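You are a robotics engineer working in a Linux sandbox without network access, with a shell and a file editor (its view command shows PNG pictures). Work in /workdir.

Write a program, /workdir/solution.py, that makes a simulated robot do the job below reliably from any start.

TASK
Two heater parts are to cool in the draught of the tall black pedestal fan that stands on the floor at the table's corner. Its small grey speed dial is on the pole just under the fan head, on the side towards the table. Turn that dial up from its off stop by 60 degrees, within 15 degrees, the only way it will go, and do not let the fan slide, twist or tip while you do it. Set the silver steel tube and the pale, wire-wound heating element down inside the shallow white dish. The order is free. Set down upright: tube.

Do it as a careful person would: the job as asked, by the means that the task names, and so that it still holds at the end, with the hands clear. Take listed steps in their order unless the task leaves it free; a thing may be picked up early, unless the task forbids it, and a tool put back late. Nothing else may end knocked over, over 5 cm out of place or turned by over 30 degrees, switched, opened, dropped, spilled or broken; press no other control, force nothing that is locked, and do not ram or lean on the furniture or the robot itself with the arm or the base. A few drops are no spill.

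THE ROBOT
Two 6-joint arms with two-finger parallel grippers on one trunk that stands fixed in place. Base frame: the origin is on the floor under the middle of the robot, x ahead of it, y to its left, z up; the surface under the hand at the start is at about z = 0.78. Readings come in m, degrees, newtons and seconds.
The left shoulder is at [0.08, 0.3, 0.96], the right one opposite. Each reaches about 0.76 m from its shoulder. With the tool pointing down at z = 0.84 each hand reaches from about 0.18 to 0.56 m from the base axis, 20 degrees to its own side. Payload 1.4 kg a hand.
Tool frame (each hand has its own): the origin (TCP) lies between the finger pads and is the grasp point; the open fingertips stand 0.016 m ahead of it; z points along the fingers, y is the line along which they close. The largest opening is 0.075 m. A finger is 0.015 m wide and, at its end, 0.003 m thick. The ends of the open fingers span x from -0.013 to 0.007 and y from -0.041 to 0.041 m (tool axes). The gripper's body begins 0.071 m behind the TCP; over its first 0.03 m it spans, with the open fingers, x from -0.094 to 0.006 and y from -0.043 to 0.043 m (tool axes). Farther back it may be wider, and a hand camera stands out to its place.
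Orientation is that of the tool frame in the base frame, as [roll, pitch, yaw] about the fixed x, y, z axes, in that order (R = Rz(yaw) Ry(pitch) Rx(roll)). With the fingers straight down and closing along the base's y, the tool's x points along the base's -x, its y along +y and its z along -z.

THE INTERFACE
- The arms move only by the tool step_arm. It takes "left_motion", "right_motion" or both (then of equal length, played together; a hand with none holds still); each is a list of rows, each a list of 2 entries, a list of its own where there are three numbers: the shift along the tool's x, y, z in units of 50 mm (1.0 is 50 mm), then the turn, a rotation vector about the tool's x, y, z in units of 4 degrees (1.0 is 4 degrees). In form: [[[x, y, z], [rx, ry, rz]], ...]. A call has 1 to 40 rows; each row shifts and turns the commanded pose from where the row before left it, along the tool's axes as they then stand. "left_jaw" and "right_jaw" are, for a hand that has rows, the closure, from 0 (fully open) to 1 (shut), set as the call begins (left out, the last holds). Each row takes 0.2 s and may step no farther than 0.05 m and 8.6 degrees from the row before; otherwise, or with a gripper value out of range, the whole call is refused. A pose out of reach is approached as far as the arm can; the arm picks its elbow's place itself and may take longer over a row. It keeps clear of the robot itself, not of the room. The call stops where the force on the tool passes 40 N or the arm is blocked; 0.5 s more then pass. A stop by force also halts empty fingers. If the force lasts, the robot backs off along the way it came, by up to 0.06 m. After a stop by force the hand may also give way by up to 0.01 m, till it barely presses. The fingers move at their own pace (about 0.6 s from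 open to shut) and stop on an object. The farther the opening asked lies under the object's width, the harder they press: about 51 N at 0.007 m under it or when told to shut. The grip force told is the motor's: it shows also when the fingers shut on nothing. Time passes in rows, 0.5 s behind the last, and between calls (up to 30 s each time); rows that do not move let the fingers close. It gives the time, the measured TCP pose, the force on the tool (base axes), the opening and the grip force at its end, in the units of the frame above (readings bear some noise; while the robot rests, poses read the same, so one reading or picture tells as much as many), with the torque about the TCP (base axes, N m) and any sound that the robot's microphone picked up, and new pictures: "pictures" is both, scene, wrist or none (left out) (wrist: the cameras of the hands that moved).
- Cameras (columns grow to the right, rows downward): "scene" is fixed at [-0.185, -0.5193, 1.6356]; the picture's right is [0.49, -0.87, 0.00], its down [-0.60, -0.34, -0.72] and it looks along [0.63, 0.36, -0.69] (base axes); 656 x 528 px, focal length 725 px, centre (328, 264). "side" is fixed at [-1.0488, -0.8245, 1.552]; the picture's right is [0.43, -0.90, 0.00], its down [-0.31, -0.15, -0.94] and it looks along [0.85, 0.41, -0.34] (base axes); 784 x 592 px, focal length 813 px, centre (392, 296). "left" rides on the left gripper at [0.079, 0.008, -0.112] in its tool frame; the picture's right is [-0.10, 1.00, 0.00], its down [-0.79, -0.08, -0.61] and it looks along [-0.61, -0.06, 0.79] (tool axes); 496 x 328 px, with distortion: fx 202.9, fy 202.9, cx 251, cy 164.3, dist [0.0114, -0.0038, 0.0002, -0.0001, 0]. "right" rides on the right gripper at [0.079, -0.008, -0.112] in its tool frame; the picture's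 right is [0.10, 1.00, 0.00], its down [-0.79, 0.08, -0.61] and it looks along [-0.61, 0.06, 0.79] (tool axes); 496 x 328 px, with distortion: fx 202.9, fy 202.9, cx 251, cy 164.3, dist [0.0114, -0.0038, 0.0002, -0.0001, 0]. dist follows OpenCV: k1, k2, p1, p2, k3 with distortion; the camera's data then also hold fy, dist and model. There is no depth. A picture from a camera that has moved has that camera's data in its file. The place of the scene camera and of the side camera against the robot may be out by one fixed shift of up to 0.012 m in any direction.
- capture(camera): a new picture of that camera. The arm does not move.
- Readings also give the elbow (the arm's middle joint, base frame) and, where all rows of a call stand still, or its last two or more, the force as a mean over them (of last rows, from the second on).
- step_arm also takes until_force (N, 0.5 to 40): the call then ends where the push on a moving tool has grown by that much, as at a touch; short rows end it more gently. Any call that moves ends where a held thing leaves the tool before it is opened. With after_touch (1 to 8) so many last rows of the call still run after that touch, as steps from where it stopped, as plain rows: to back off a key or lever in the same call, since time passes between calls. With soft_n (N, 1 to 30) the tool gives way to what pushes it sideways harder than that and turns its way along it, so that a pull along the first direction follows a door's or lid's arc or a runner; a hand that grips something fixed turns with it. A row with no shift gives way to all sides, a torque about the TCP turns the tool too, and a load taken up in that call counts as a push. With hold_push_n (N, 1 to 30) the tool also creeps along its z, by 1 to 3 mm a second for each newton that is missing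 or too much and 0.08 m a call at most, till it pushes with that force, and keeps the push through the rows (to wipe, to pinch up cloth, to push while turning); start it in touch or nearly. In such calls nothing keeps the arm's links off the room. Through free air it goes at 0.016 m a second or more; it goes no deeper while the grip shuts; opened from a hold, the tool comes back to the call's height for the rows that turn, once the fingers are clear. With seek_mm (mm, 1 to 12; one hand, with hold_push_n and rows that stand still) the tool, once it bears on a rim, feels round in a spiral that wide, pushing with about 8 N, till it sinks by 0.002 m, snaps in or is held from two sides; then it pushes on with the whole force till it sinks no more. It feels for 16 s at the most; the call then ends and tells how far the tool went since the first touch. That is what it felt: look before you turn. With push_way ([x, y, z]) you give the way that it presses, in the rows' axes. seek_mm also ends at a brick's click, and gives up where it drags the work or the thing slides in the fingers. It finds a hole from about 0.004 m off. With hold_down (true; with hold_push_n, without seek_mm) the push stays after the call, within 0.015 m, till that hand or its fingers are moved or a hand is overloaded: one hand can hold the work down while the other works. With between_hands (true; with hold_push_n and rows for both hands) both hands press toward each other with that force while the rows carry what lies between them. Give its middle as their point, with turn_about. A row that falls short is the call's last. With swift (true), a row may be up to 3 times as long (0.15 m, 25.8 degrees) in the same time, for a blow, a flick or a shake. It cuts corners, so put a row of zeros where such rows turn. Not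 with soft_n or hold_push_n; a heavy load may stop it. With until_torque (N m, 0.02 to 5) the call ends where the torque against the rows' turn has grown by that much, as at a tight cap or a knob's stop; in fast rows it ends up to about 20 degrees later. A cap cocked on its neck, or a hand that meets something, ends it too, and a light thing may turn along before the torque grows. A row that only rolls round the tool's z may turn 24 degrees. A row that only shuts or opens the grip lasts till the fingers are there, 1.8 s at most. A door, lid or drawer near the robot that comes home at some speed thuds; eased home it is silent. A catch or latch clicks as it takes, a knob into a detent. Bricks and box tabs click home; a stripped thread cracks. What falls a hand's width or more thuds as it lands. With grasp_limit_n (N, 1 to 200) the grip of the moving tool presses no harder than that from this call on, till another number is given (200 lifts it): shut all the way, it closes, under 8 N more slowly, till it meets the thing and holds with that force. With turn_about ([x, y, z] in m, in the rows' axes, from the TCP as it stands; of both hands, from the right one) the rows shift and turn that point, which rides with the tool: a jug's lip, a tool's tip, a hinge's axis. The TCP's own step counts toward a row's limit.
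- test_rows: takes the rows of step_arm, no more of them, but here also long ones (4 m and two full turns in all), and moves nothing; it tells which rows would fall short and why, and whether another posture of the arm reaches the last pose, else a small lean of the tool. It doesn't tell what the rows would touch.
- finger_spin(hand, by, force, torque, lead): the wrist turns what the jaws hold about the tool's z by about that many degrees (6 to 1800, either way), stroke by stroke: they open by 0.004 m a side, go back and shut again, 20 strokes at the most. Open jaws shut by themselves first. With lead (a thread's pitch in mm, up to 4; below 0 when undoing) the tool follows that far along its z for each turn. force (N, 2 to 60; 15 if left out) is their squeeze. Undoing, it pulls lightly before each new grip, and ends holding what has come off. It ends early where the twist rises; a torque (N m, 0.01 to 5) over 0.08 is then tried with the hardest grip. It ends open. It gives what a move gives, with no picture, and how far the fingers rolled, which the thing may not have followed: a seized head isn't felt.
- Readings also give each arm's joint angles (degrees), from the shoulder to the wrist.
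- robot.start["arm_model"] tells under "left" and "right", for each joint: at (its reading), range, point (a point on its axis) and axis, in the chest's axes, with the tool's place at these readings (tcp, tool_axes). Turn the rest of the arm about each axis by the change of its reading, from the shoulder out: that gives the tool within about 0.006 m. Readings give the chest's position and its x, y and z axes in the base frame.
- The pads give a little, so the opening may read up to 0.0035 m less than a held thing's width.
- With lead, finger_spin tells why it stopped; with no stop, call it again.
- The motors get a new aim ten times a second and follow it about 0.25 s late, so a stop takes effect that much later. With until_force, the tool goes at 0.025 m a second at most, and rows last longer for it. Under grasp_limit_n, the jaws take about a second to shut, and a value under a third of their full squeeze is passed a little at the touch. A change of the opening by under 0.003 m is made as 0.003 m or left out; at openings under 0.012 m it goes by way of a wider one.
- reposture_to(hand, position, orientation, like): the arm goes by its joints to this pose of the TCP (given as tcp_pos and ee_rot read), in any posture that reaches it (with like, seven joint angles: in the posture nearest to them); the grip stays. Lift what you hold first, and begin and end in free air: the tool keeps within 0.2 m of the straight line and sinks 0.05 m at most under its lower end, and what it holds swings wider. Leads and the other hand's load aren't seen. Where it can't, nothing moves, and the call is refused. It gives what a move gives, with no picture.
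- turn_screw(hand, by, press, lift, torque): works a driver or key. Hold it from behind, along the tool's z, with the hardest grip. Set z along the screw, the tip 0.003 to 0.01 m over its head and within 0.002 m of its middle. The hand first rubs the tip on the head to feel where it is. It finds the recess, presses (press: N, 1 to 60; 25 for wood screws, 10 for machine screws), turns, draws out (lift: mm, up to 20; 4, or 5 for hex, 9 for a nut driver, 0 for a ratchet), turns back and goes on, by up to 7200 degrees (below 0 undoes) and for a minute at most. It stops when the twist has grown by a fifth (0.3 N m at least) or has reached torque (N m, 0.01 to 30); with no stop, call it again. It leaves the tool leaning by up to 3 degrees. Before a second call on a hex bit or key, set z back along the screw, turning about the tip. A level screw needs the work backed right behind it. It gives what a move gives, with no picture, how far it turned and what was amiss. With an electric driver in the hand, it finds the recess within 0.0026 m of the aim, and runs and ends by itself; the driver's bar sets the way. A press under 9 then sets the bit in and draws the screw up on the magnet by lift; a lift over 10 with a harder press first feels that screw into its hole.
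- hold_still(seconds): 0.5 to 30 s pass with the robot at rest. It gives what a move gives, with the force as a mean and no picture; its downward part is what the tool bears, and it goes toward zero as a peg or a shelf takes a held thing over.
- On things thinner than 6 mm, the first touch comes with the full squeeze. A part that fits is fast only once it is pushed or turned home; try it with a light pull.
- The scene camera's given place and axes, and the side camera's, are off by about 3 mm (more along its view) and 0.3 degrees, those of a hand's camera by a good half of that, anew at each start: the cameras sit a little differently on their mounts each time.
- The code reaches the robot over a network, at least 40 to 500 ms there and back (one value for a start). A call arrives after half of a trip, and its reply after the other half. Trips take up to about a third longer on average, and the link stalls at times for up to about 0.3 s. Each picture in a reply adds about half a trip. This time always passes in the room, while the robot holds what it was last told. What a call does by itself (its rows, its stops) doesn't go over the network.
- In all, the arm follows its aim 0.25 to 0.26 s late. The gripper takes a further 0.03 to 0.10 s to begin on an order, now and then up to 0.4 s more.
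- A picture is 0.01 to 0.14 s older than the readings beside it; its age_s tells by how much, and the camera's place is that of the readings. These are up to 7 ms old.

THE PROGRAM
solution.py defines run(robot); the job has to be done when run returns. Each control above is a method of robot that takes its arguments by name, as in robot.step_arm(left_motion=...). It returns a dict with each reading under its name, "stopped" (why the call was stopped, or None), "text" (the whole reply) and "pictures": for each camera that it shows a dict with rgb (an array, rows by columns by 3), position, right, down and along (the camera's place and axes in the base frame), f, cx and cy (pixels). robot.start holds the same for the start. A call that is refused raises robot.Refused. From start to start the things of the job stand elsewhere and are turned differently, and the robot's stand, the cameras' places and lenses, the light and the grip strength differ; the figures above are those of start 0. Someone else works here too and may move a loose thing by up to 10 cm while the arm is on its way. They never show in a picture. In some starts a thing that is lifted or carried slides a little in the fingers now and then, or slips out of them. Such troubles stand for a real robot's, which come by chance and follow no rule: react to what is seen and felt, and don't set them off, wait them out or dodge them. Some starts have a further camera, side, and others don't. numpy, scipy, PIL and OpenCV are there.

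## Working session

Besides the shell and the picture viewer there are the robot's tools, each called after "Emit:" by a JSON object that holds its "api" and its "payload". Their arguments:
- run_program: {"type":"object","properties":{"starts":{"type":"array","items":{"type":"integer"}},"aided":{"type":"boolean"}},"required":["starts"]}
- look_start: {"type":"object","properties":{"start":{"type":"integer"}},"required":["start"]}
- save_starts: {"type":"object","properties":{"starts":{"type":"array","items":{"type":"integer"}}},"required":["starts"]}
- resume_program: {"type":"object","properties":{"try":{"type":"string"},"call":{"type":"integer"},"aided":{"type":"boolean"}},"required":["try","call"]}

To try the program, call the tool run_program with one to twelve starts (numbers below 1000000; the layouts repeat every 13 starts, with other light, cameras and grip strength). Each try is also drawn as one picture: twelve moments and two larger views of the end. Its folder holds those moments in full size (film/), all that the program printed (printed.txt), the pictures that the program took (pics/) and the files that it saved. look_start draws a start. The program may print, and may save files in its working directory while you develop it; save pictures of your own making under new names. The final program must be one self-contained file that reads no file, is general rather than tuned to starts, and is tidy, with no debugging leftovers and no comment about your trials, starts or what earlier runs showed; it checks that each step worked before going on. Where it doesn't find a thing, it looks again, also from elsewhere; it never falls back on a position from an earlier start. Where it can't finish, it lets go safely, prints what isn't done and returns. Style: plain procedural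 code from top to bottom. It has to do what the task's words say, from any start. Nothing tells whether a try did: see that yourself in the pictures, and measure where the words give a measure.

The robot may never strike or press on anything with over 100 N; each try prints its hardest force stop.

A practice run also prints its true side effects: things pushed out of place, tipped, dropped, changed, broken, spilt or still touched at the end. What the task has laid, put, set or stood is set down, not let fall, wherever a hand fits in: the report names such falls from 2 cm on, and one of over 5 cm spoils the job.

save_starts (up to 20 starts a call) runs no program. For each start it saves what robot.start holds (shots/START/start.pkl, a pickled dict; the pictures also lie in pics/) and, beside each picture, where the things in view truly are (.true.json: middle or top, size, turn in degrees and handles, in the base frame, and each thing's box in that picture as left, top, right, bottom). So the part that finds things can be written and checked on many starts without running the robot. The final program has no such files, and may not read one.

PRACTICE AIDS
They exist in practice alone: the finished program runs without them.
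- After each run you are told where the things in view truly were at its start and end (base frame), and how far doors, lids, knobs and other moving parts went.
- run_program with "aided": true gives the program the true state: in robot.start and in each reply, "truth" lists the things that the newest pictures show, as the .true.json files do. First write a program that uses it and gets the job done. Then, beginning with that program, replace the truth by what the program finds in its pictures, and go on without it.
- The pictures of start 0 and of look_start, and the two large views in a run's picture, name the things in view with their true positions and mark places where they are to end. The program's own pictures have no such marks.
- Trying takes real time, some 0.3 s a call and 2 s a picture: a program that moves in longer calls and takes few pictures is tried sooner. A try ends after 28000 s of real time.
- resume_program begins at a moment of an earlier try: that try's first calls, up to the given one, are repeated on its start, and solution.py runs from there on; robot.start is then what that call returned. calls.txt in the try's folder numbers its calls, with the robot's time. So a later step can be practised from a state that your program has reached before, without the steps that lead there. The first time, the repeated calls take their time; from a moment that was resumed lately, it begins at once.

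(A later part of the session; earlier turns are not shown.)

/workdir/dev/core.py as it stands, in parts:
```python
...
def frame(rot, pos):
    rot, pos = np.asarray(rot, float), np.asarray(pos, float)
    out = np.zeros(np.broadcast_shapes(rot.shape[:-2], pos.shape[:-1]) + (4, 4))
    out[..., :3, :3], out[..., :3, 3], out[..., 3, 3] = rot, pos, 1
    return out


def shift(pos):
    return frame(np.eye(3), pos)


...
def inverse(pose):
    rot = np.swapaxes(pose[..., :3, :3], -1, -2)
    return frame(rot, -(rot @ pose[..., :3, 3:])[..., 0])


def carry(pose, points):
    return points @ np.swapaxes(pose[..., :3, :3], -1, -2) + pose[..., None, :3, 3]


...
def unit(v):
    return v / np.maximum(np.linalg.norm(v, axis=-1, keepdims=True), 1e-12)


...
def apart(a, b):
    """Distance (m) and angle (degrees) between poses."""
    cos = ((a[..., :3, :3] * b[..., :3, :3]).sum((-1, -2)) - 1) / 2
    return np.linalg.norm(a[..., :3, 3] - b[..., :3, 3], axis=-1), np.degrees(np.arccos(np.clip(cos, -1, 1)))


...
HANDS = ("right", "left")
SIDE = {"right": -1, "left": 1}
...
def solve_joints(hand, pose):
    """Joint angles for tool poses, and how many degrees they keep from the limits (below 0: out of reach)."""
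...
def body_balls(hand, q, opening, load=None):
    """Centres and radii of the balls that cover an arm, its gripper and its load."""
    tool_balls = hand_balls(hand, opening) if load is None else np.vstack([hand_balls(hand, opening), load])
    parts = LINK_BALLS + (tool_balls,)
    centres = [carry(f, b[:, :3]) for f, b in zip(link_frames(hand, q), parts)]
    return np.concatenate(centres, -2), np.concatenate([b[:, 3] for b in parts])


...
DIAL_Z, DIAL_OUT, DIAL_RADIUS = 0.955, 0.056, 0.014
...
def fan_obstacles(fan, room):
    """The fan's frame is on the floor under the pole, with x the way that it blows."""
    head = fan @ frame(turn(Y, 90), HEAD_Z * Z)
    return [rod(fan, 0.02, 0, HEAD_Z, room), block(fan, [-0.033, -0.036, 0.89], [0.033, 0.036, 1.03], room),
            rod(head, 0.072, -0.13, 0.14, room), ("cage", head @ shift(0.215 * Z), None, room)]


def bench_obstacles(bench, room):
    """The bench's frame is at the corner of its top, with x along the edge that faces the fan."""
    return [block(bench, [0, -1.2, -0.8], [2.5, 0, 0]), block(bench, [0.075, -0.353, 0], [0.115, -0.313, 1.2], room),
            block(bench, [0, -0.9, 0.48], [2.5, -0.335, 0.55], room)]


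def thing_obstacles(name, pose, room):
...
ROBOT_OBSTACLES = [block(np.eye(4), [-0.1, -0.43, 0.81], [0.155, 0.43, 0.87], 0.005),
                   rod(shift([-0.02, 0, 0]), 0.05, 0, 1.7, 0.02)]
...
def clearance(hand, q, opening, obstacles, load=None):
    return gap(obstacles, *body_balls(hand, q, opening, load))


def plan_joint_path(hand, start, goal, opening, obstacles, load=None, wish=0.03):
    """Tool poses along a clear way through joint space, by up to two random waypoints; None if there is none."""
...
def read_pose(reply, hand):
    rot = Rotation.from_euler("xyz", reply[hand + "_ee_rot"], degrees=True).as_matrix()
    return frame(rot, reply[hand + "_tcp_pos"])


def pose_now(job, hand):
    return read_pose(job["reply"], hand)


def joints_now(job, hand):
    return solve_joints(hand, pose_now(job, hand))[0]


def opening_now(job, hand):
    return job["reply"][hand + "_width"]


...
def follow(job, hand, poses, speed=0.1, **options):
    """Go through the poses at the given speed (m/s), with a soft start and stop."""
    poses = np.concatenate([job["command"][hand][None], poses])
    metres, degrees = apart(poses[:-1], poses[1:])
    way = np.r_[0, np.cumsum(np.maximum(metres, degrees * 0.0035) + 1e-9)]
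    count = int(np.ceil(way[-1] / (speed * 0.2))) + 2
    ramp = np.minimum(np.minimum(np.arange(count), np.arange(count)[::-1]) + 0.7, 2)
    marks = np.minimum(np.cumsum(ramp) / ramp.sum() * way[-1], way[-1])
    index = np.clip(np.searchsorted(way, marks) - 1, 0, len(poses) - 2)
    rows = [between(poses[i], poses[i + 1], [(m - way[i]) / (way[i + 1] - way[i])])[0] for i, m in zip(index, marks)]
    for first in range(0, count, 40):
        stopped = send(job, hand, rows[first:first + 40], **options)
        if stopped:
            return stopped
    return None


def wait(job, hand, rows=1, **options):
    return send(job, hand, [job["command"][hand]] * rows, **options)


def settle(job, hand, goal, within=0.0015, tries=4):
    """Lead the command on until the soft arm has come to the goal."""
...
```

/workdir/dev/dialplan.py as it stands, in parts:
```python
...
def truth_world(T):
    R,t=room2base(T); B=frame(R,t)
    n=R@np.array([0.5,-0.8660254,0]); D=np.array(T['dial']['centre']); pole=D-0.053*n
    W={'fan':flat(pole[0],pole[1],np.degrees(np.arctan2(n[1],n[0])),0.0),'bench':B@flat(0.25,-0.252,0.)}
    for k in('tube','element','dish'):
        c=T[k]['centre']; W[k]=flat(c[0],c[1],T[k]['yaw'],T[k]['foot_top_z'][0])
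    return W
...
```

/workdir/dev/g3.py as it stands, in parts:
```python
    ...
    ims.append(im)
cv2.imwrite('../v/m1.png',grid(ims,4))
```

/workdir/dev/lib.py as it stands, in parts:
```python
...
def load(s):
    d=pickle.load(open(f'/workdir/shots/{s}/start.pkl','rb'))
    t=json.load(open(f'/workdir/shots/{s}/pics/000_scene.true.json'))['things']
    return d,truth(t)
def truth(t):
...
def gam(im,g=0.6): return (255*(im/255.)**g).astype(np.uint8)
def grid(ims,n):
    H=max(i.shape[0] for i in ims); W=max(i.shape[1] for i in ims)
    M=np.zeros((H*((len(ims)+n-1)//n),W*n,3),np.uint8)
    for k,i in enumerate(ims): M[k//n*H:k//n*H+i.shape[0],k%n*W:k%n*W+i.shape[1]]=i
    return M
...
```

```bash
cd /workdir/dev; cat > harness.py <<'E'
import pickle, numpy as np, time
from core import *
from lib import truth
from dialplan import truth_world, dial_pose
np.set_printoptions(precision=4,suppress=True,linewidth=200)
class Rec:
    def __init__(s,robot):
        s.r=robot; s.start=robot.start; s.Refused=robot.Refused; s.log=[('start',{},robot.start)]
    def __getattr__(s,n):
        f=getattr(s.r,n)
        def g(**k):
            r=f(**k); s.log.append((n,k,r)); return r
        return g
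    def save(s): pickle.dump(s.log,open('log.pkl','wb'))
def newjob(robot):
    return {'robot':robot,'reply':robot.start,'command':{h:read_pose(robot.start,h) for h in HANDS}}
def all_obs(job,W,hand,room=0.01):
    o=fan_obstacles(W['fan'],room)+bench_obstacles(W['bench'],room)+ROBOT_OBSTACLES
    for k in('tube','element','dish'): o+=thing_obstacles(k,W[k],room)
    if job:
        other=HANDS[hand=='right']; c,r=body_balls(other,joints_now(job,other),opening_now(job,other))
        o.append(('balls',np.eye(4),np.c_[c,r][::2],0.03))
    return o
def travel(job,hand,goal,obs,speed=0.15,**k):
    q,m=solve_joints(hand,goal)
    path=plan_joint_path(hand,joints_now(job,hand),q,opening_now(job,hand),obs)
    if path is None: return 'no path'
    return follow(job,hand,path,speed,**k)
CAM_POS=lambda h: np.array([0.079,0.008*SIDE[h],-0.112])
def views(hand,target,obs,n,rng,dist=(0.13,0.25),minclear=0.015,N=40000):
    R=Rotation.random(N,random_state=rng.integers(1e6)).as_matrix()
    along=np.array([-0.61,0,0.79]); up=np.array([0.79,0,0.61])
    d=unit(along+up*rng.uniform(0.05,0.55,(N,1))+Y*rng.uniform(-0.5,0.5,(N,1)))*rng.uniform(*dist,(N,1))
    P=frame(R,target-(R@(d+CAM_POS(hand))[...,None])[...,0])
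    q,m=solve_joints(hand,P); P,q=P[m>8],q[m>8]
    ok=clearance(hand,q,0.075,obs)>minclear
    return P[ok],q[ok]
def spread(F,n):
    idx=[0]
    for _ in range(n-1): idx.append(int(np.argmax(np.min(np.linalg.norm(F[:,None]-F[idx],axis=-1),1))))
    return idx
def order(q0,q):
    left=list(range(len(q))); out=[]
    while left:
        i=min(left,key=lambda i:np.linalg.norm((q[i]-q0)*[1,1,1,.6,.5,.4])); left.remove(i); out.append(i); q0=q[i]
    return out
E
cat > ../solution.py <<'E'
import sys; sys.path.insert(0,'/workdir/dev')
from harness import *
def run(robot):
    robot=Rec(robot); job=newjob(robot); W=truth_world(truth(robot.start['truth'])); rng=np.random.default_rng(0)
    D=carry(W['fan'],np.array([[DIAL_OUT,0,DIAL_Z]]))[0]
    try:
      for hand in HANDS:
        home=pose_now(job,hand)@shift(-0.05*Z)
        follow(job,hand,home[None])
        obs=all_obs(job,W,hand,0.012)
        sets=[]
        if hand=='right':
            for k in('dish','tube','element'):
                P,q=views(hand,W[k][:3,3],obs,5,rng,(0.2,0.36),0.02); ok=(P[:,2,2]<-0.6); P,q=P[ok],q[ok]; i=spread(q,5); sets.append((P[i],q[i]))
        P,q=views(hand,D,obs,10,rng,(0.10,0.22),0.015,150000)
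        c=carry(inverse(W['fan'])@P,CAM_POS(hand)[None])[:,0]
        ok=c[:,0]>0.03; P,q,c=P[ok],q[ok],c[ok]
        print(hand,len(P))
        if len(P)>10:
            i=spread(np.c_[c*800,q*0.3],10); sets.append((P[i],q[i]))
        for P,q in sets:
            for i in order(joints_now(job,hand),q):
                s=travel(job,hand,P[i],obs,0.2)
                if s=='no path': print('no path'); continue
                wait(job,hand,1,pictures='wrist')
                print(hand,len(robot.log)-1,s,q[i].round(),apart(pose_now(job,hand),P[i]))
        travel(job,hand,home,obs,0.2)
    finally: robot.save()
E
```

```text
(no output)
```

Emit:
{"api": "run_program", "payload": {"starts": [0,8], "aided": true}}

```text
start 0: the program crashed; ended at 11 s after 2 calls; force stops 0; side effects: none; picture: runs/003_start0/film.png
truly, at the start (base frame, m): second line fan speed dial middle [0.623, 0.11, 0.955], turned to 0.0 degrees (shut 0.0, open 180.0); returned heating element middle [0.329, -0.287, 0.795], turned 2.0 degrees; counting dish top [0.539, -0.433, 0.784], turned 97.0 degrees; sample heater tube middle [0.292, -0.361, 0.827], turned 96.0 degrees; counting dish middle [0.539, -0.433, 0.797], turned 97.0 degrees
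truly, at the end (base frame, m): second line fan speed dial middle [0.623, 0.11, 0.955], turned to 0.0 degrees (shut 0.0, open 180.0); returned heating element middle [0.329, -0.287, 0.795], turned 2.0 degrees; counting dish top [0.539, -0.433, 0.784], turned 97.0 degrees; sample heater tube middle [0.292, -0.361, 0.827], turned 96.0 degrees; counting dish middle [0.539, -0.433, 0.797], turned 97.0 degrees
truly, parts that move: second line fan speed dial turns from 0 (shut) to 180 (open) degrees: 0 at the start, 0 to 0 on the way, 0 at the end
right 138
Traceback (most recent call last):
  File "solution.py", line 23, in run
    s=travel(job,hand,P[i],obs,0.2)
  File "/workdir/dev/harness.py", line 28, in travel
    return follow(job,hand,path,speed,**k)
  File "/workdir/dev/core.py", line 296, in follow
    stopped = send(job, hand, rows[first:first + 40], **options)
  File "/workdir/dev/core.py", line 279, in send
    job["reply"] = reply = job["robot"].step_arm(**{hand + "_motion": rows}, **options)
                           ~~~~~~~~~~~~~~~~~~~~~^^^^^^^^^^^^^^^^^^^^^^^^^^^^^^^^^^^^^^^
  File "/workdir/dev/harness.py", line 12, in g
    r=f(**k); s.log.append((n,k,r)); return r
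Refused: row 2 steps farther than a row can; nothing moved

start 8: the program crashed; ended at 15 s after 4 calls; force stops 0; side effects: none; picture: runs/003_start8/film.png
truly, at the start (base frame, m): second line fan speed dial middle [0.673, 0.16, 0.955], turned to 0.0 degrees (shut 0.0, open 180.0); returned heating element middle [0.357, -0.251, 0.795], turned -175.0 degrees; counting dish top [0.61, -0.414, 0.784], turned 179.0 degrees; sample heater tube middle [0.386, -0.435, 0.827], turned -140.0 degrees; counting dish middle [0.61, -0.414, 0.797], turned 179.0 degrees
truly, at the end (base frame, m): second line fan speed dial middle [0.673, 0.16, 0.955], turned to 0.0 degrees (shut 0.0, open 180.0); returned heating element middle [0.357, -0.251, 0.795], turned -175.0 degrees; counting dish top [0.61, -0.414, 0.784], turned 179.0 degrees; sample heater tube middle [0.386, -0.435, 0.827], turned -140.0 degrees; counting dish middle [0.61, -0.414, 0.797], turned 179.0 degrees
truly, parts that move: second line fan speed dial turns from 0 (shut) to 180 (open) degrees: 0 at the start, 0 to 0 on the way, 0 at the end
right 154
right 3 None [-18.  12. 119.  20. -32. -15.] (np.float64(0.002891054311649111), np.float64(0.914447772588413))
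Traceback (most recent call last):
  File "solution.py", line 23, in run
    s=travel(job,hand,P[i],obs,0.2)
  File "/workdir/dev/harness.py", line 28, in travel
    return follow(job,hand,path,speed,**k)
  File "/workdir/dev/core.py", line 296, in follow
    stopped = send(job, hand, rows[first:first + 40], **options)
  File "/workdir/dev/core.py", line 279, in send
    job["reply"] = reply = job["robot"].step_arm(**{hand + "_motion": rows}, **options)
                           ~~~~~~~~~~~~~~~~~~~~~^^^^^^^^^^^^^^^^^^^^^^^^^^^^^^^^^^^^^^^
  File "/workdir/dev/harness.py", line 12, in g
    r=f(**k); s.log.append((n,k,r)); return r
Refused: row 2 steps farther than a row can; nothing moved
```

```bash
cd /workdir/dev; sed -i 's/np.maximum(metres, degrees \* 0.0035) + 1e-9/np.maximum(metres, degrees * max(0.0035, speed \/ 40)) + 1e-9/' core.py; grep -n "speed / 40" core.py
```

```text
289:    way = np.r_[0, np.cumsum(np.maximum(metres, degrees * max(0.0035, speed / 40)) + 1e-9)]
```

Emit:
{"api": "run_program", "payload": {"starts": [0,8], "aided": true}}

```text
start 0: the program ran to its end; ended at 192 s after 53 calls; force stops 0; side effects: none; picture: runs/004_start0/film.png
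truly, at the start (base frame, m): second line fan speed dial middle [0.623, 0.11, 0.955], turned to 0.0 degrees (shut 0.0, open 180.0); returned heating element middle [0.329, -0.287, 0.795], turned 2.0 degrees; counting dish top [0.539, -0.433, 0.784], turned 97.0 degrees; sample heater tube middle [0.292, -0.361, 0.827], turned 96.0 degrees; counting dish middle [0.539, -0.433, 0.797], turned 97.0 degrees
truly, at the end (base frame, m): second line fan speed dial middle [0.623, 0.11, 0.955], turned to 0.0 degrees (shut 0.0, open 180.0); returned heating element middle [0.329, -0.287, 0.795], turned 2.0 degrees; counting dish top [0.539, -0.433, 0.784], turned 97.0 degrees; sample heater tube middle [0.292, -0.361, 0.827], turned 96.0 degrees; second line fan head middle [0.691, -0.007, 1.17], turned to 0.1 degrees (shut -12.0, open 16.0); second line fan rotor middle [0.7, -0.023, 1.17], turned to -0.0 degrees (shut 0.0, open 360.0)
truly, parts that move: second line fan speed dial turns from 0 (shut) to 180 (open) degrees: 0 at the start, 0 to 0 on the way, 0 at the end; second line fan head turns from -12 (shut) to 16 (open) degrees: 0.1 at the start, 0.1 to 0.1 on the way, 0.1 at the end; second line fan rotor turns from 0 (shut) to 360 (open) degrees: -0 at the start, -0 to -0 on the way, -0 at the end
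t 9 None [ -13.   -5.  146.  -13.    5. -108.] (np.float64(0.00044406944793124267), np.float64(0.45744389496479826))
right 11 None [ -8. -14. 149.  -3.  10. 107.] (np.float64(0.0019643650529040397), np.float64(0.4791834470058371))
right 13 None [ 40.  33. 104.  63.  36. 105.] (np.float64(0.0015014656173021944), np.float64(0.7700405150133239))
right 15 None [ 44.  48.  87.  79.  41. -50.] (np.float64(0.0030470266073414362), np.float64(1.044117264303717))
right 17 None [ 69. -59. 155.  80.  29. -98.] (np.float64(0.06841125264988429), np.float64(18.79096552756144))
right 19 None [-44. -24. 143.  43. -34. -85.] (np.float64(0.0032837920139859693), np.float64(1.4385332371979298))
right 21 None [-95. -52. 163.  46. -48. 106.] (np.float64(0.06906419324234464), np.float64(157.02584642153224))
right 23 None [-66. -26. 151.  44. -46. 108.] (np.float64(0.06688355405086718), np.float64(147.5727140674315))
right 25 None [-64.  36. 110.  63. -37. -35.] (np.float64(0.0020318480924573228), np.float64(0.7802569729864476))
right 27 None [ 37.  32. 102.  76.  39.  32.] (np.float64(0.0058783074191668784), np.float64(1.0969217495758858))
right 29 None [ 93. -68. 154.  73.  42. -88.] (np.float64(0.02616442554746929), np.float64(26.19065534390807))
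right 31 None [ -25.  -60.  160.   54.  -34. -110.] (np.float64(0.07767565764458849), np.float64(25.473090120584484))
right 33 None [ 41.  32.  87.   7.  -7. -58.] (np.float64(0.0066647523312694315), np.float64(0.9412465575595371))
right 35 None [ 35.  37.  83.  -4. -16.  -3.] (np.float64(0.006512065035974127), np.float64(0.6676254292014282))
right 37 None [ 33.  47. 103. -60. -25. -25.] (np.float64(0.017725087550208508), np.float64(2.1322250520609103))
right 39 None [ 36.  52. 109. -69. -16. -76.] (np.float64(0.012670082133900062), np.float64(1.5903180885004808))
right 41 None [ 45.  52. 103. -53.  15. -93.] (np.float64(0.02068297044498139), np.float64(1.8302355374456474))
right 43 None [ 50.  53. 101. -67.  19. -60.] (np.float64(0.02186018168157089), np.float64(2.480686543091466))
right 45 None [ 39.  55. 102. -76.  29.  14.] (np.float64(0.021625580619420125), np.float64(2.1450042093318267))
right 47 None [  51.   49.   80.   -1.   49. -109.] (np.float64(0.0190689498327649), np.float64(1.5082879809136218))
right 49 None [ 51.  56.  54.  14.  50. -37.] (np.float64(0.0040820431608909), np.float64(0.8797347953289355))
right 51 None [ 50.  64.  31.  63.  45. -98.] (np.float64(0.003245223684849549), np.float64(0.7589262160182053))
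left 0

start 8: the program ran to its end; ended at 266 s after 74 calls; force stops 0; side effects: none; picture: runs/004_start8/film.png
truly, at the start (base frame, m): second line fan speed dial middle [0.673, 0.16, 0.955], turned to 0.0 degrees (shut 0.0, open 180.0); returned heating element middle [0.357, -0.251, 0.795], turned -175.0 degrees; counting dish top [0.61, -0.414, 0.784], turned 179.0 degrees; sample heater tube middle [0.386, -0.435, 0.827], turned -140.0 degrees; counting dish middle [0.61, -0.414, 0.797], turned 179.0 degrees
truly, at the end (base frame, m): second line fan speed dial middle [0.673, 0.16, 0.955], turned to 0.0 degrees (shut 0.0, open 180.0); returned heating element middle [0.357, -0.251, 0.795], turned -175.0 degrees; counting dish top [0.61, -0.414, 0.784], turned 179.0 degrees; sample heater tube middle [0.386, -0.435, 0.827], turned -140.0 degrees; counting dish middle [0.61, -0.414, 0.797], turned 179.0 degrees
truly, parts that move: second line fan speed dial turns from 0 (shut) to 180 (open) degrees: 0 at the start, 0 to 0 on the way, 0 at the end; second line fan head turns from -12 (shut) to 16 (open) degrees: 0.1 at the start, 0.1 to 0.1 on the way, 0.1 at the end; second line fan rotor turns from 0 (shut) to 360 (open) degrees: -0 at the start, -0 to -0 on the way, -0 at the end
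577056))
right 29 None [  6. -75. 165.  46. -15. 109.] (np.float64(0.09105813793835742), np.float64(109.07368682745003))
right 31 None [105. -66. 166.  74.  41. -97.] (np.float64(0.0417825346618762), np.float64(47.4233936220255))
right 33 None [ 42.  50.  56.  19.  -6. -58.] (np.float64(0.004262464671330325), np.float64(1.5478093986583603))
right 35 None [41. 54. 54.  7.  4. -6.] (np.float64(0.006119972966257256), np.float64(1.4913964086409897))
right 37 None [ 35.  52.  82. -46. -19.  -7.] (np.float64(0.01622399001105321), np.float64(1.8123478943398599))
right 39 None [ 37.  62.  86. -56. -14. -76.] (np.float64(0.002582233676470581), np.float64(0.9788605658654119))
right 41 None [  46.   66.   78.  -44.   18. -106.] (np.float64(0.004508576980215881), np.float64(0.6714436469808661))
right 43 None [ 43.  71.  76. -79.   6. -10.] (np.float64(0.00413274679126131), np.float64(1.3550869318760035))
right 45 None [ 32.  76.  59. -77. -30.  -5.] (np.float64(0.020128421929554555), np.float64(1.5107380748057162))
right 47 None [ 30.  95.  40. -74. -39. -22.] (np.float64(0.0019619271009823328), np.float64(0.8268195435340968))
right 49 None [ 35. 101.  31. -57. -10. -93.] (np.float64(0.002442053096592838), np.float64(1.0437721227090146))
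right 51 None [  50.   69.   41.   17.   48. -109.] (np.float64(0.01815620561490659), np.float64(1.8045779046924202))
left 60
left 55 None [-32.  34.  78.  37. -63. -95.] (np.float64(0.003392415815051279), np.float64(0.48955891972156046))
left 57 None [-31.  41.  86.  -2. -62. -81.] (np.float64(0.00954693314064073), np.float64(0.7820327280977819))
left 59 None [-29.  30.  96.  -4. -54. -98.] (np.float64(0.006952304442175512), np.float64(0.9090350629565708))
left 61 None [-30.  39. 116. -43. -62. -96.] (np.float64(0.006768974227988511), np.float64(0.9381799736008373))
left 63 None [ -25.   25.  126.  -46.  -46. -105.] (np.float64(0.005709055014181784), np.float64(0.7545885532511717))
left 65 None [-24.  30. 115. -47. -33. -68.] (np.float64(0.002279417785244568), np.float64(0.31639036154315714))
left 67 None [-31.  42. 110. -73. -64. -13.] (np.float64(0.0035513442554978114), np.float64(0.5757618955340814))
left 69 None [-34.  56.  97. -72. -73. -51.] (np.float64(0.0049227709950560436), np.float64(0.6842171486779588))
left 71 None [-35.  52.  88. -74. -74. -11.] (np.float64(0.012892725021522045), np.float64(1.076421777836323))
left 73 None [-36.  54.  72.  51. -77. 109.] (np.float64(0.006044745686749622), np.float64(0.6273849101625611))
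```

```bash
cd /workdir/dev
cat > v1.py <<'E'
from lib import *
import sys
L=pickle.load(open('../runs/004_start0/log.pkl','rb'))
L8=pickle.load(open('../runs/004_start8/log.pkl','rb'))
ims=[]
for tag,LL,idx in(('0',L,[33,35,37,39,41,43,45,47,49,51]),('8',L8,[47,55,61,63,67,69])):
  for i in idx:
    r=LL[i][2]; p=list(r['pictures'].values())[0]
    im=gam(p['rgb'][:,:,::-1],0.55).copy(); cv2.putText(im,tag+':'+str(i),(5,20),0,0.6,(0,255,255),2); ims.append(im)
cv2.imwrite('../v/m1.png',grid(ims,4))
E
python3 v1.py
```

```text
(no output)
```

View /workdir/v/m1.png

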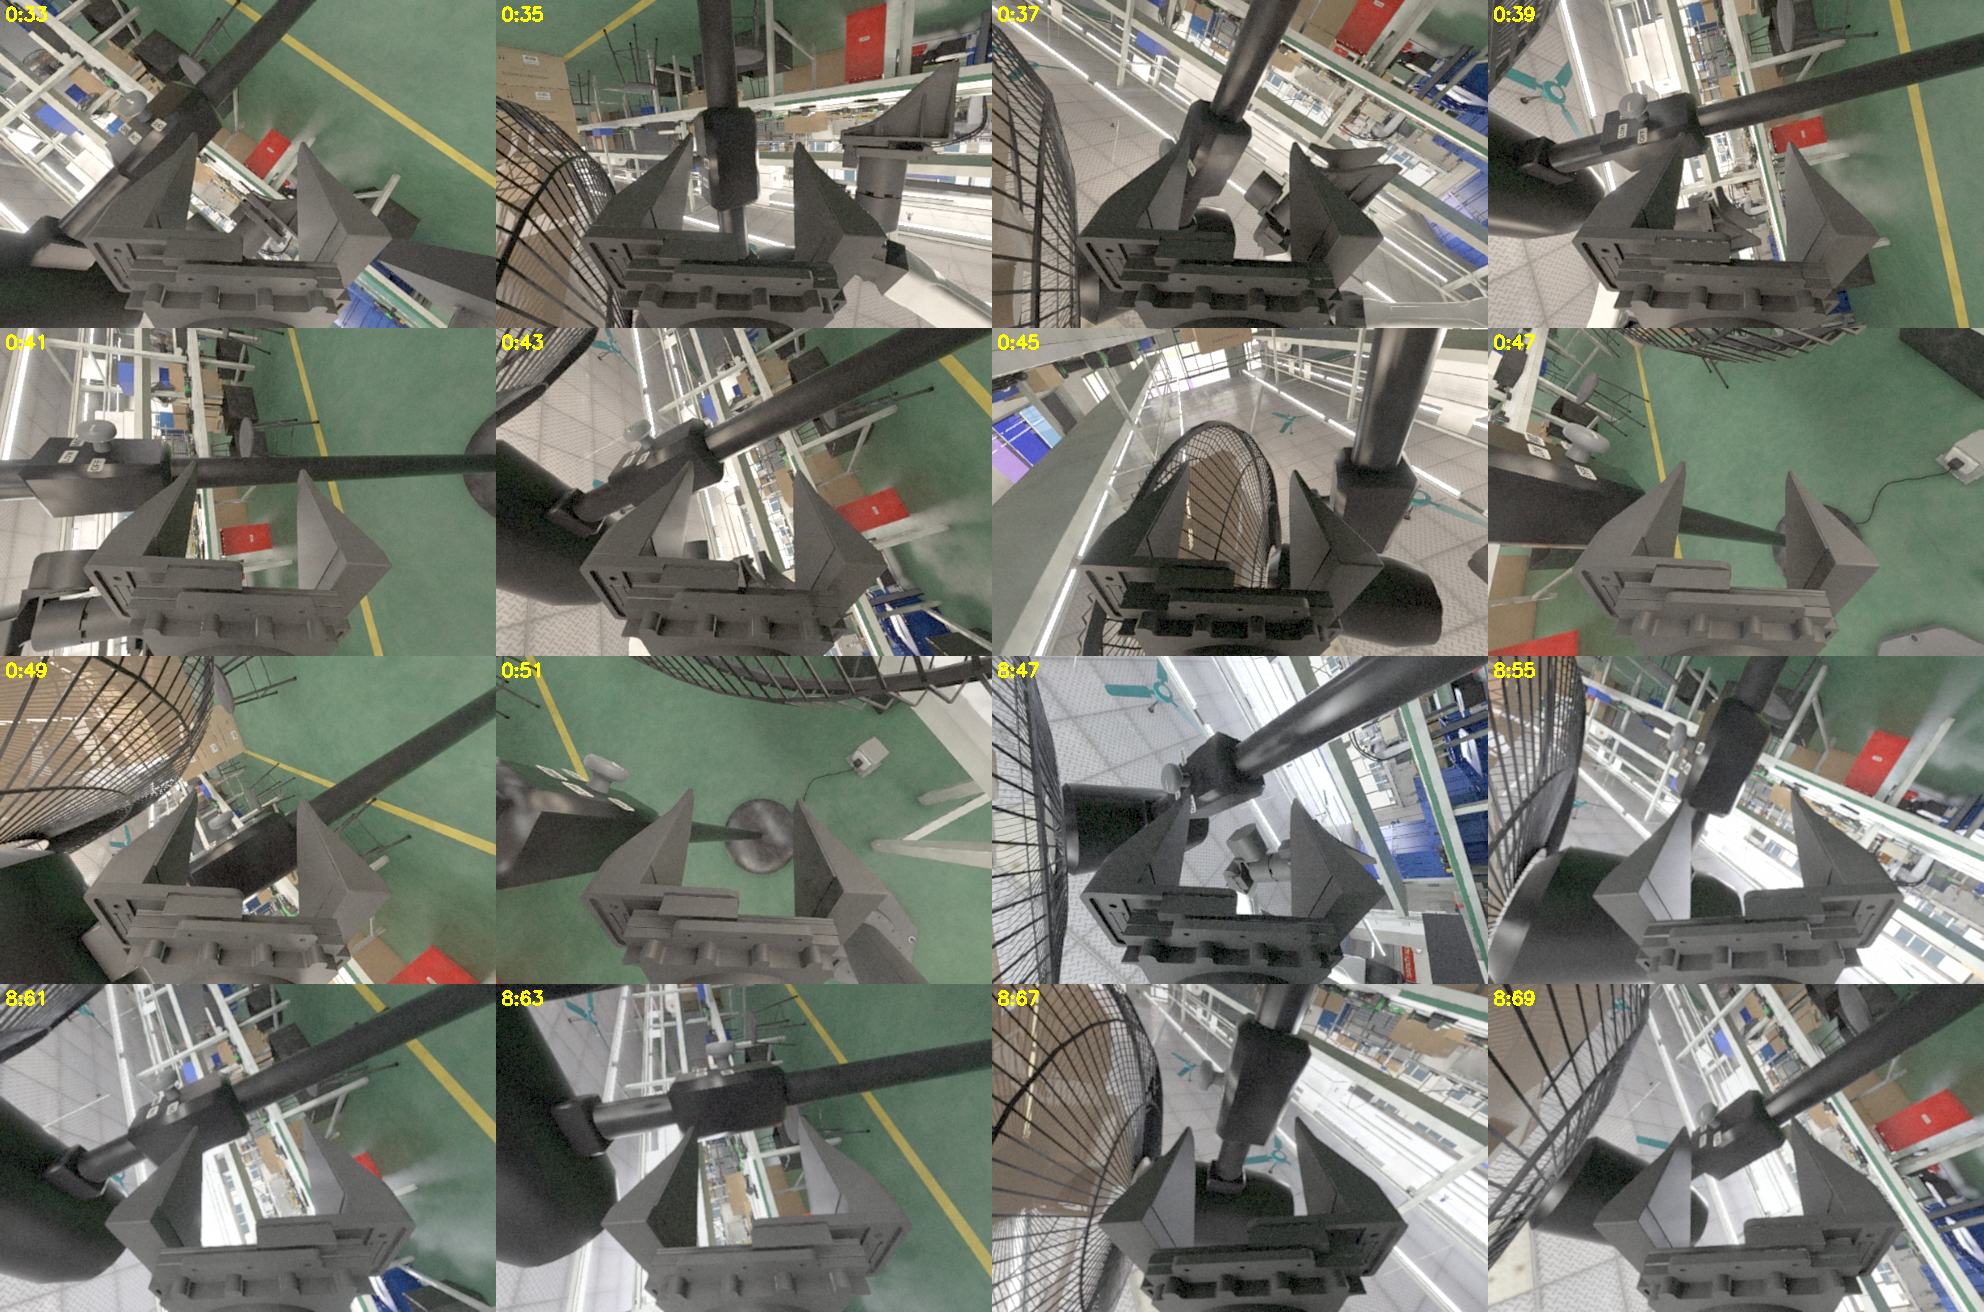

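```bash
cd /workdir/dev; cat > v2.py <<'E'
from lib import *
L=pickle.load(open('../runs/004_start0/log.pkl','rb'))
L8=pickle.load(open('../runs/004_start8/log.pkl','rb'))
ims=[]
for LL,i,c in((L,33,(140,115)),(L,39,(148,118)),(L,41,(95,118)),(L,47,(90,120)),(L,51,(100,125)),(L8,63,(225,85)),(L8,67,(245,90)),(L8,47,(195,120))):
    r=LL[i][2]; p=list(r['pictures'].values())[0]
    im=gam(p['rgb'][c[1]-45:c[1]+45,c[0]-45:c[0]+45,::-1],0.5); im=cv2.resize(im,None,fx=5,fy=5,interpolation=cv2.INTER_CUBIC); cv2.putText(im,str(i),(5,20),0,0.6,(0,255,255),2); ims.append(im)
cv2.imwrite('../v/m1.png',grid(ims,4))
E
python3 v2.py
```

```text
(no output)
```

View /workdir/v/m1.png

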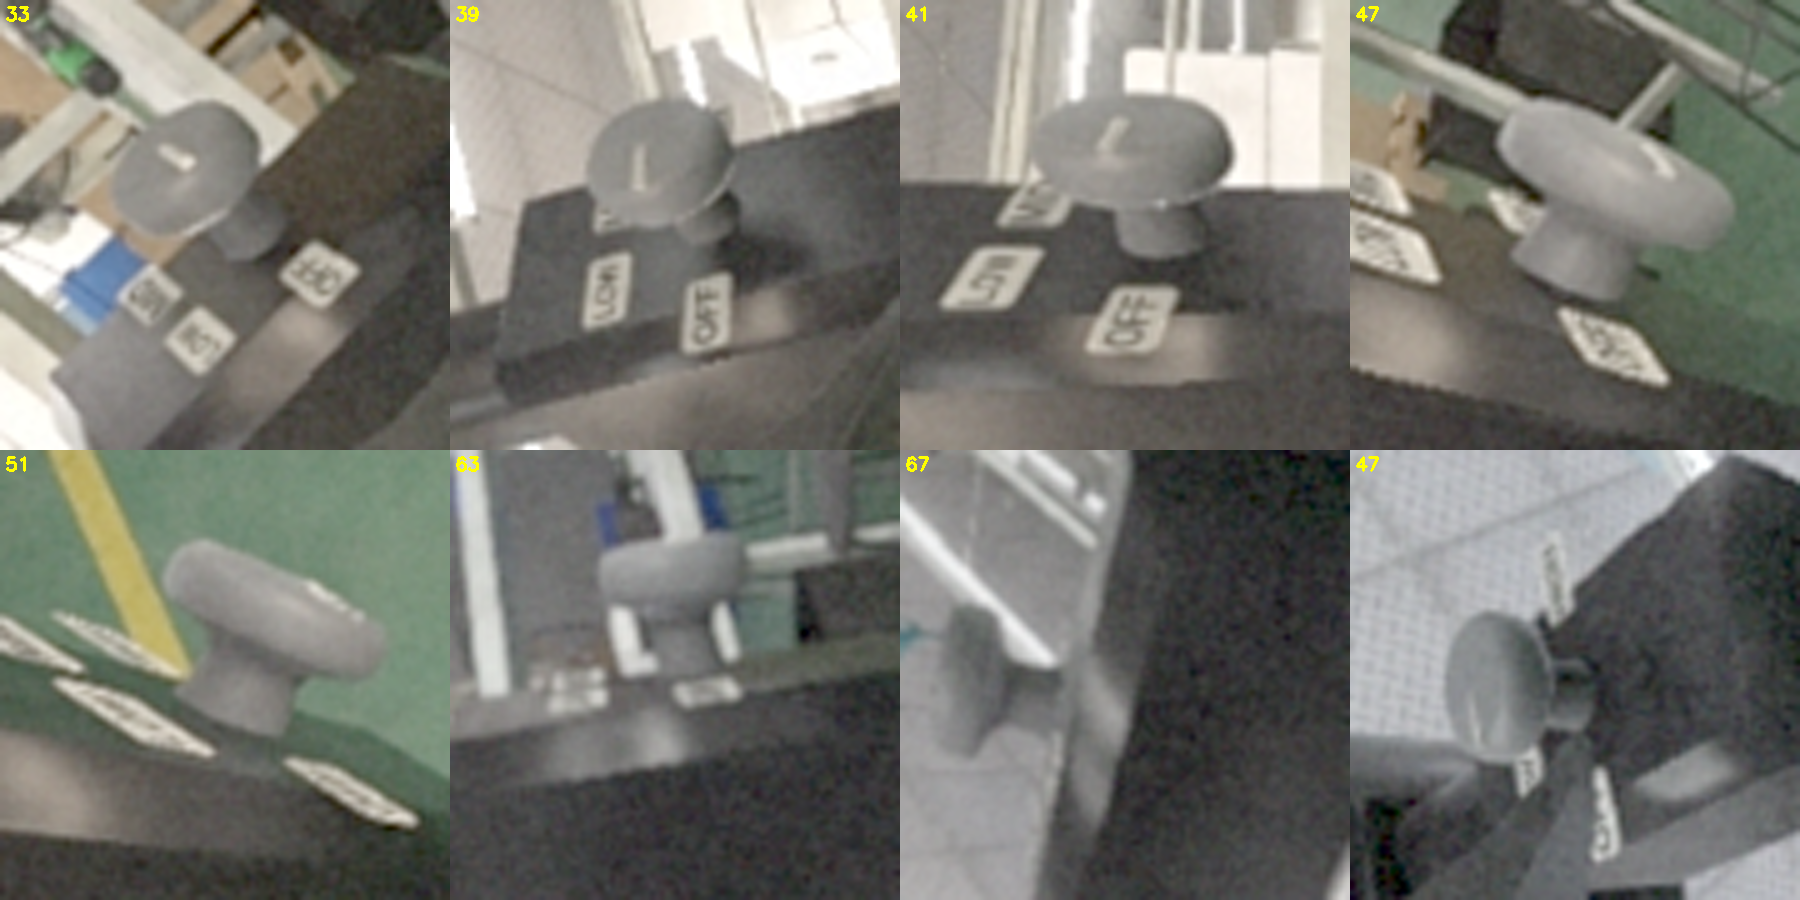

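```bash
cd /workdir/dev
cat > v3.py <<'E'
from lib import *
L=pickle.load(open('../runs/004_start0/log.pkl','rb'))
L8=pickle.load(open('../runs/004_start8/log.pkl','rb'))
ims=[]
for tag,LL in(('0',L),('8',L8)):
  for i in (3,5,7,9,11,13,15,19,25,27):
    r=LL[i][2]
    if not r['pictures']: continue
    p=list(r['pictures'].values())[0]
    im=p['rgb'][:,:,::-1].copy(); cv2.putText(im,tag+':'+str(i),(5,20),0,0.6,(0,255,255),2); ims.append(im)
cv2.imwrite('../v/m1.png',grid(ims[:16],4))
E
python3 v3.py
```

```text
(no output)
```

View /workdir/v/m1.png

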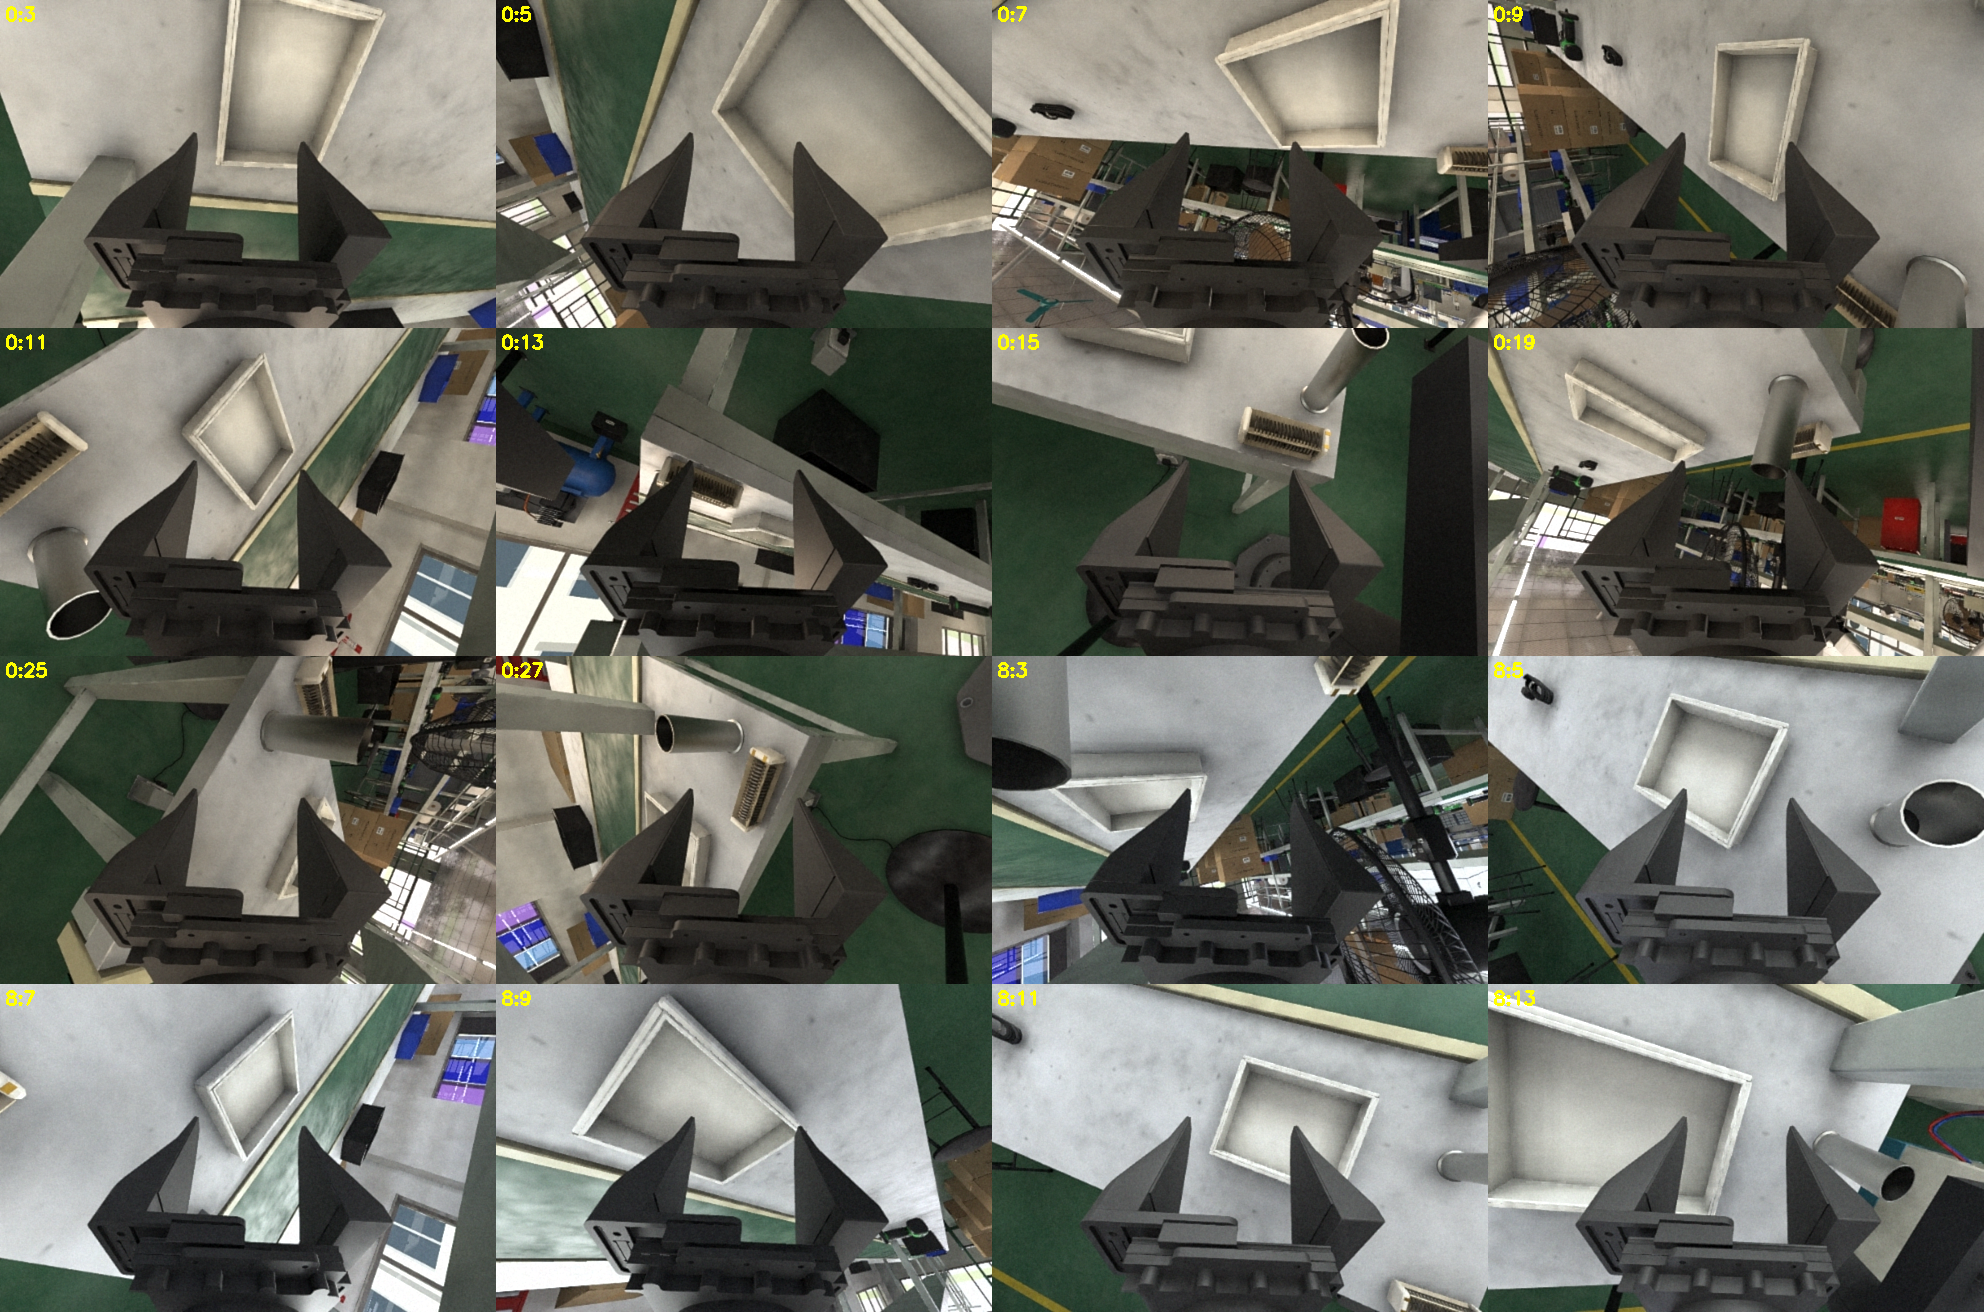

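```bash
cd /workdir/dev; cat > v4.py <<'E'
from lib import *
L=pickle.load(open('../runs/004_start0/log.pkl','rb'))
L2=pickle.load(open('../runs/002_start0/log.pkl','rb'))
ims=[]
def crop(p,c,w,k): return cv2.resize(cv2.getRectSubPix(np.ascontiguousarray(p['rgb'][:,:,::-1]),(2*w,2*w),c),(450,450),interpolation=cv2.INTER_CUBIC)
ims.append(crop(L[15][2]['pictures']['right'],(295,105),56,4))
ims.append(crop(L[27][2]['pictures']['right'],(240,110),85,4))
ims.append(crop(L2[8]['pictures']['right'],(275,55),65,4))
for s,c in((2,(190,55)),(6,(250,100)),(10,(305,55)),(8,(315,65)),(11,(80,105))):
    d,T=load(s); ims.append(crop(d['pictures']['right'],c,68,4))
cv2.imwrite('../v/m1.png',grid(ims,4))
E
python3 v4.py
```

```text
(no output)
```

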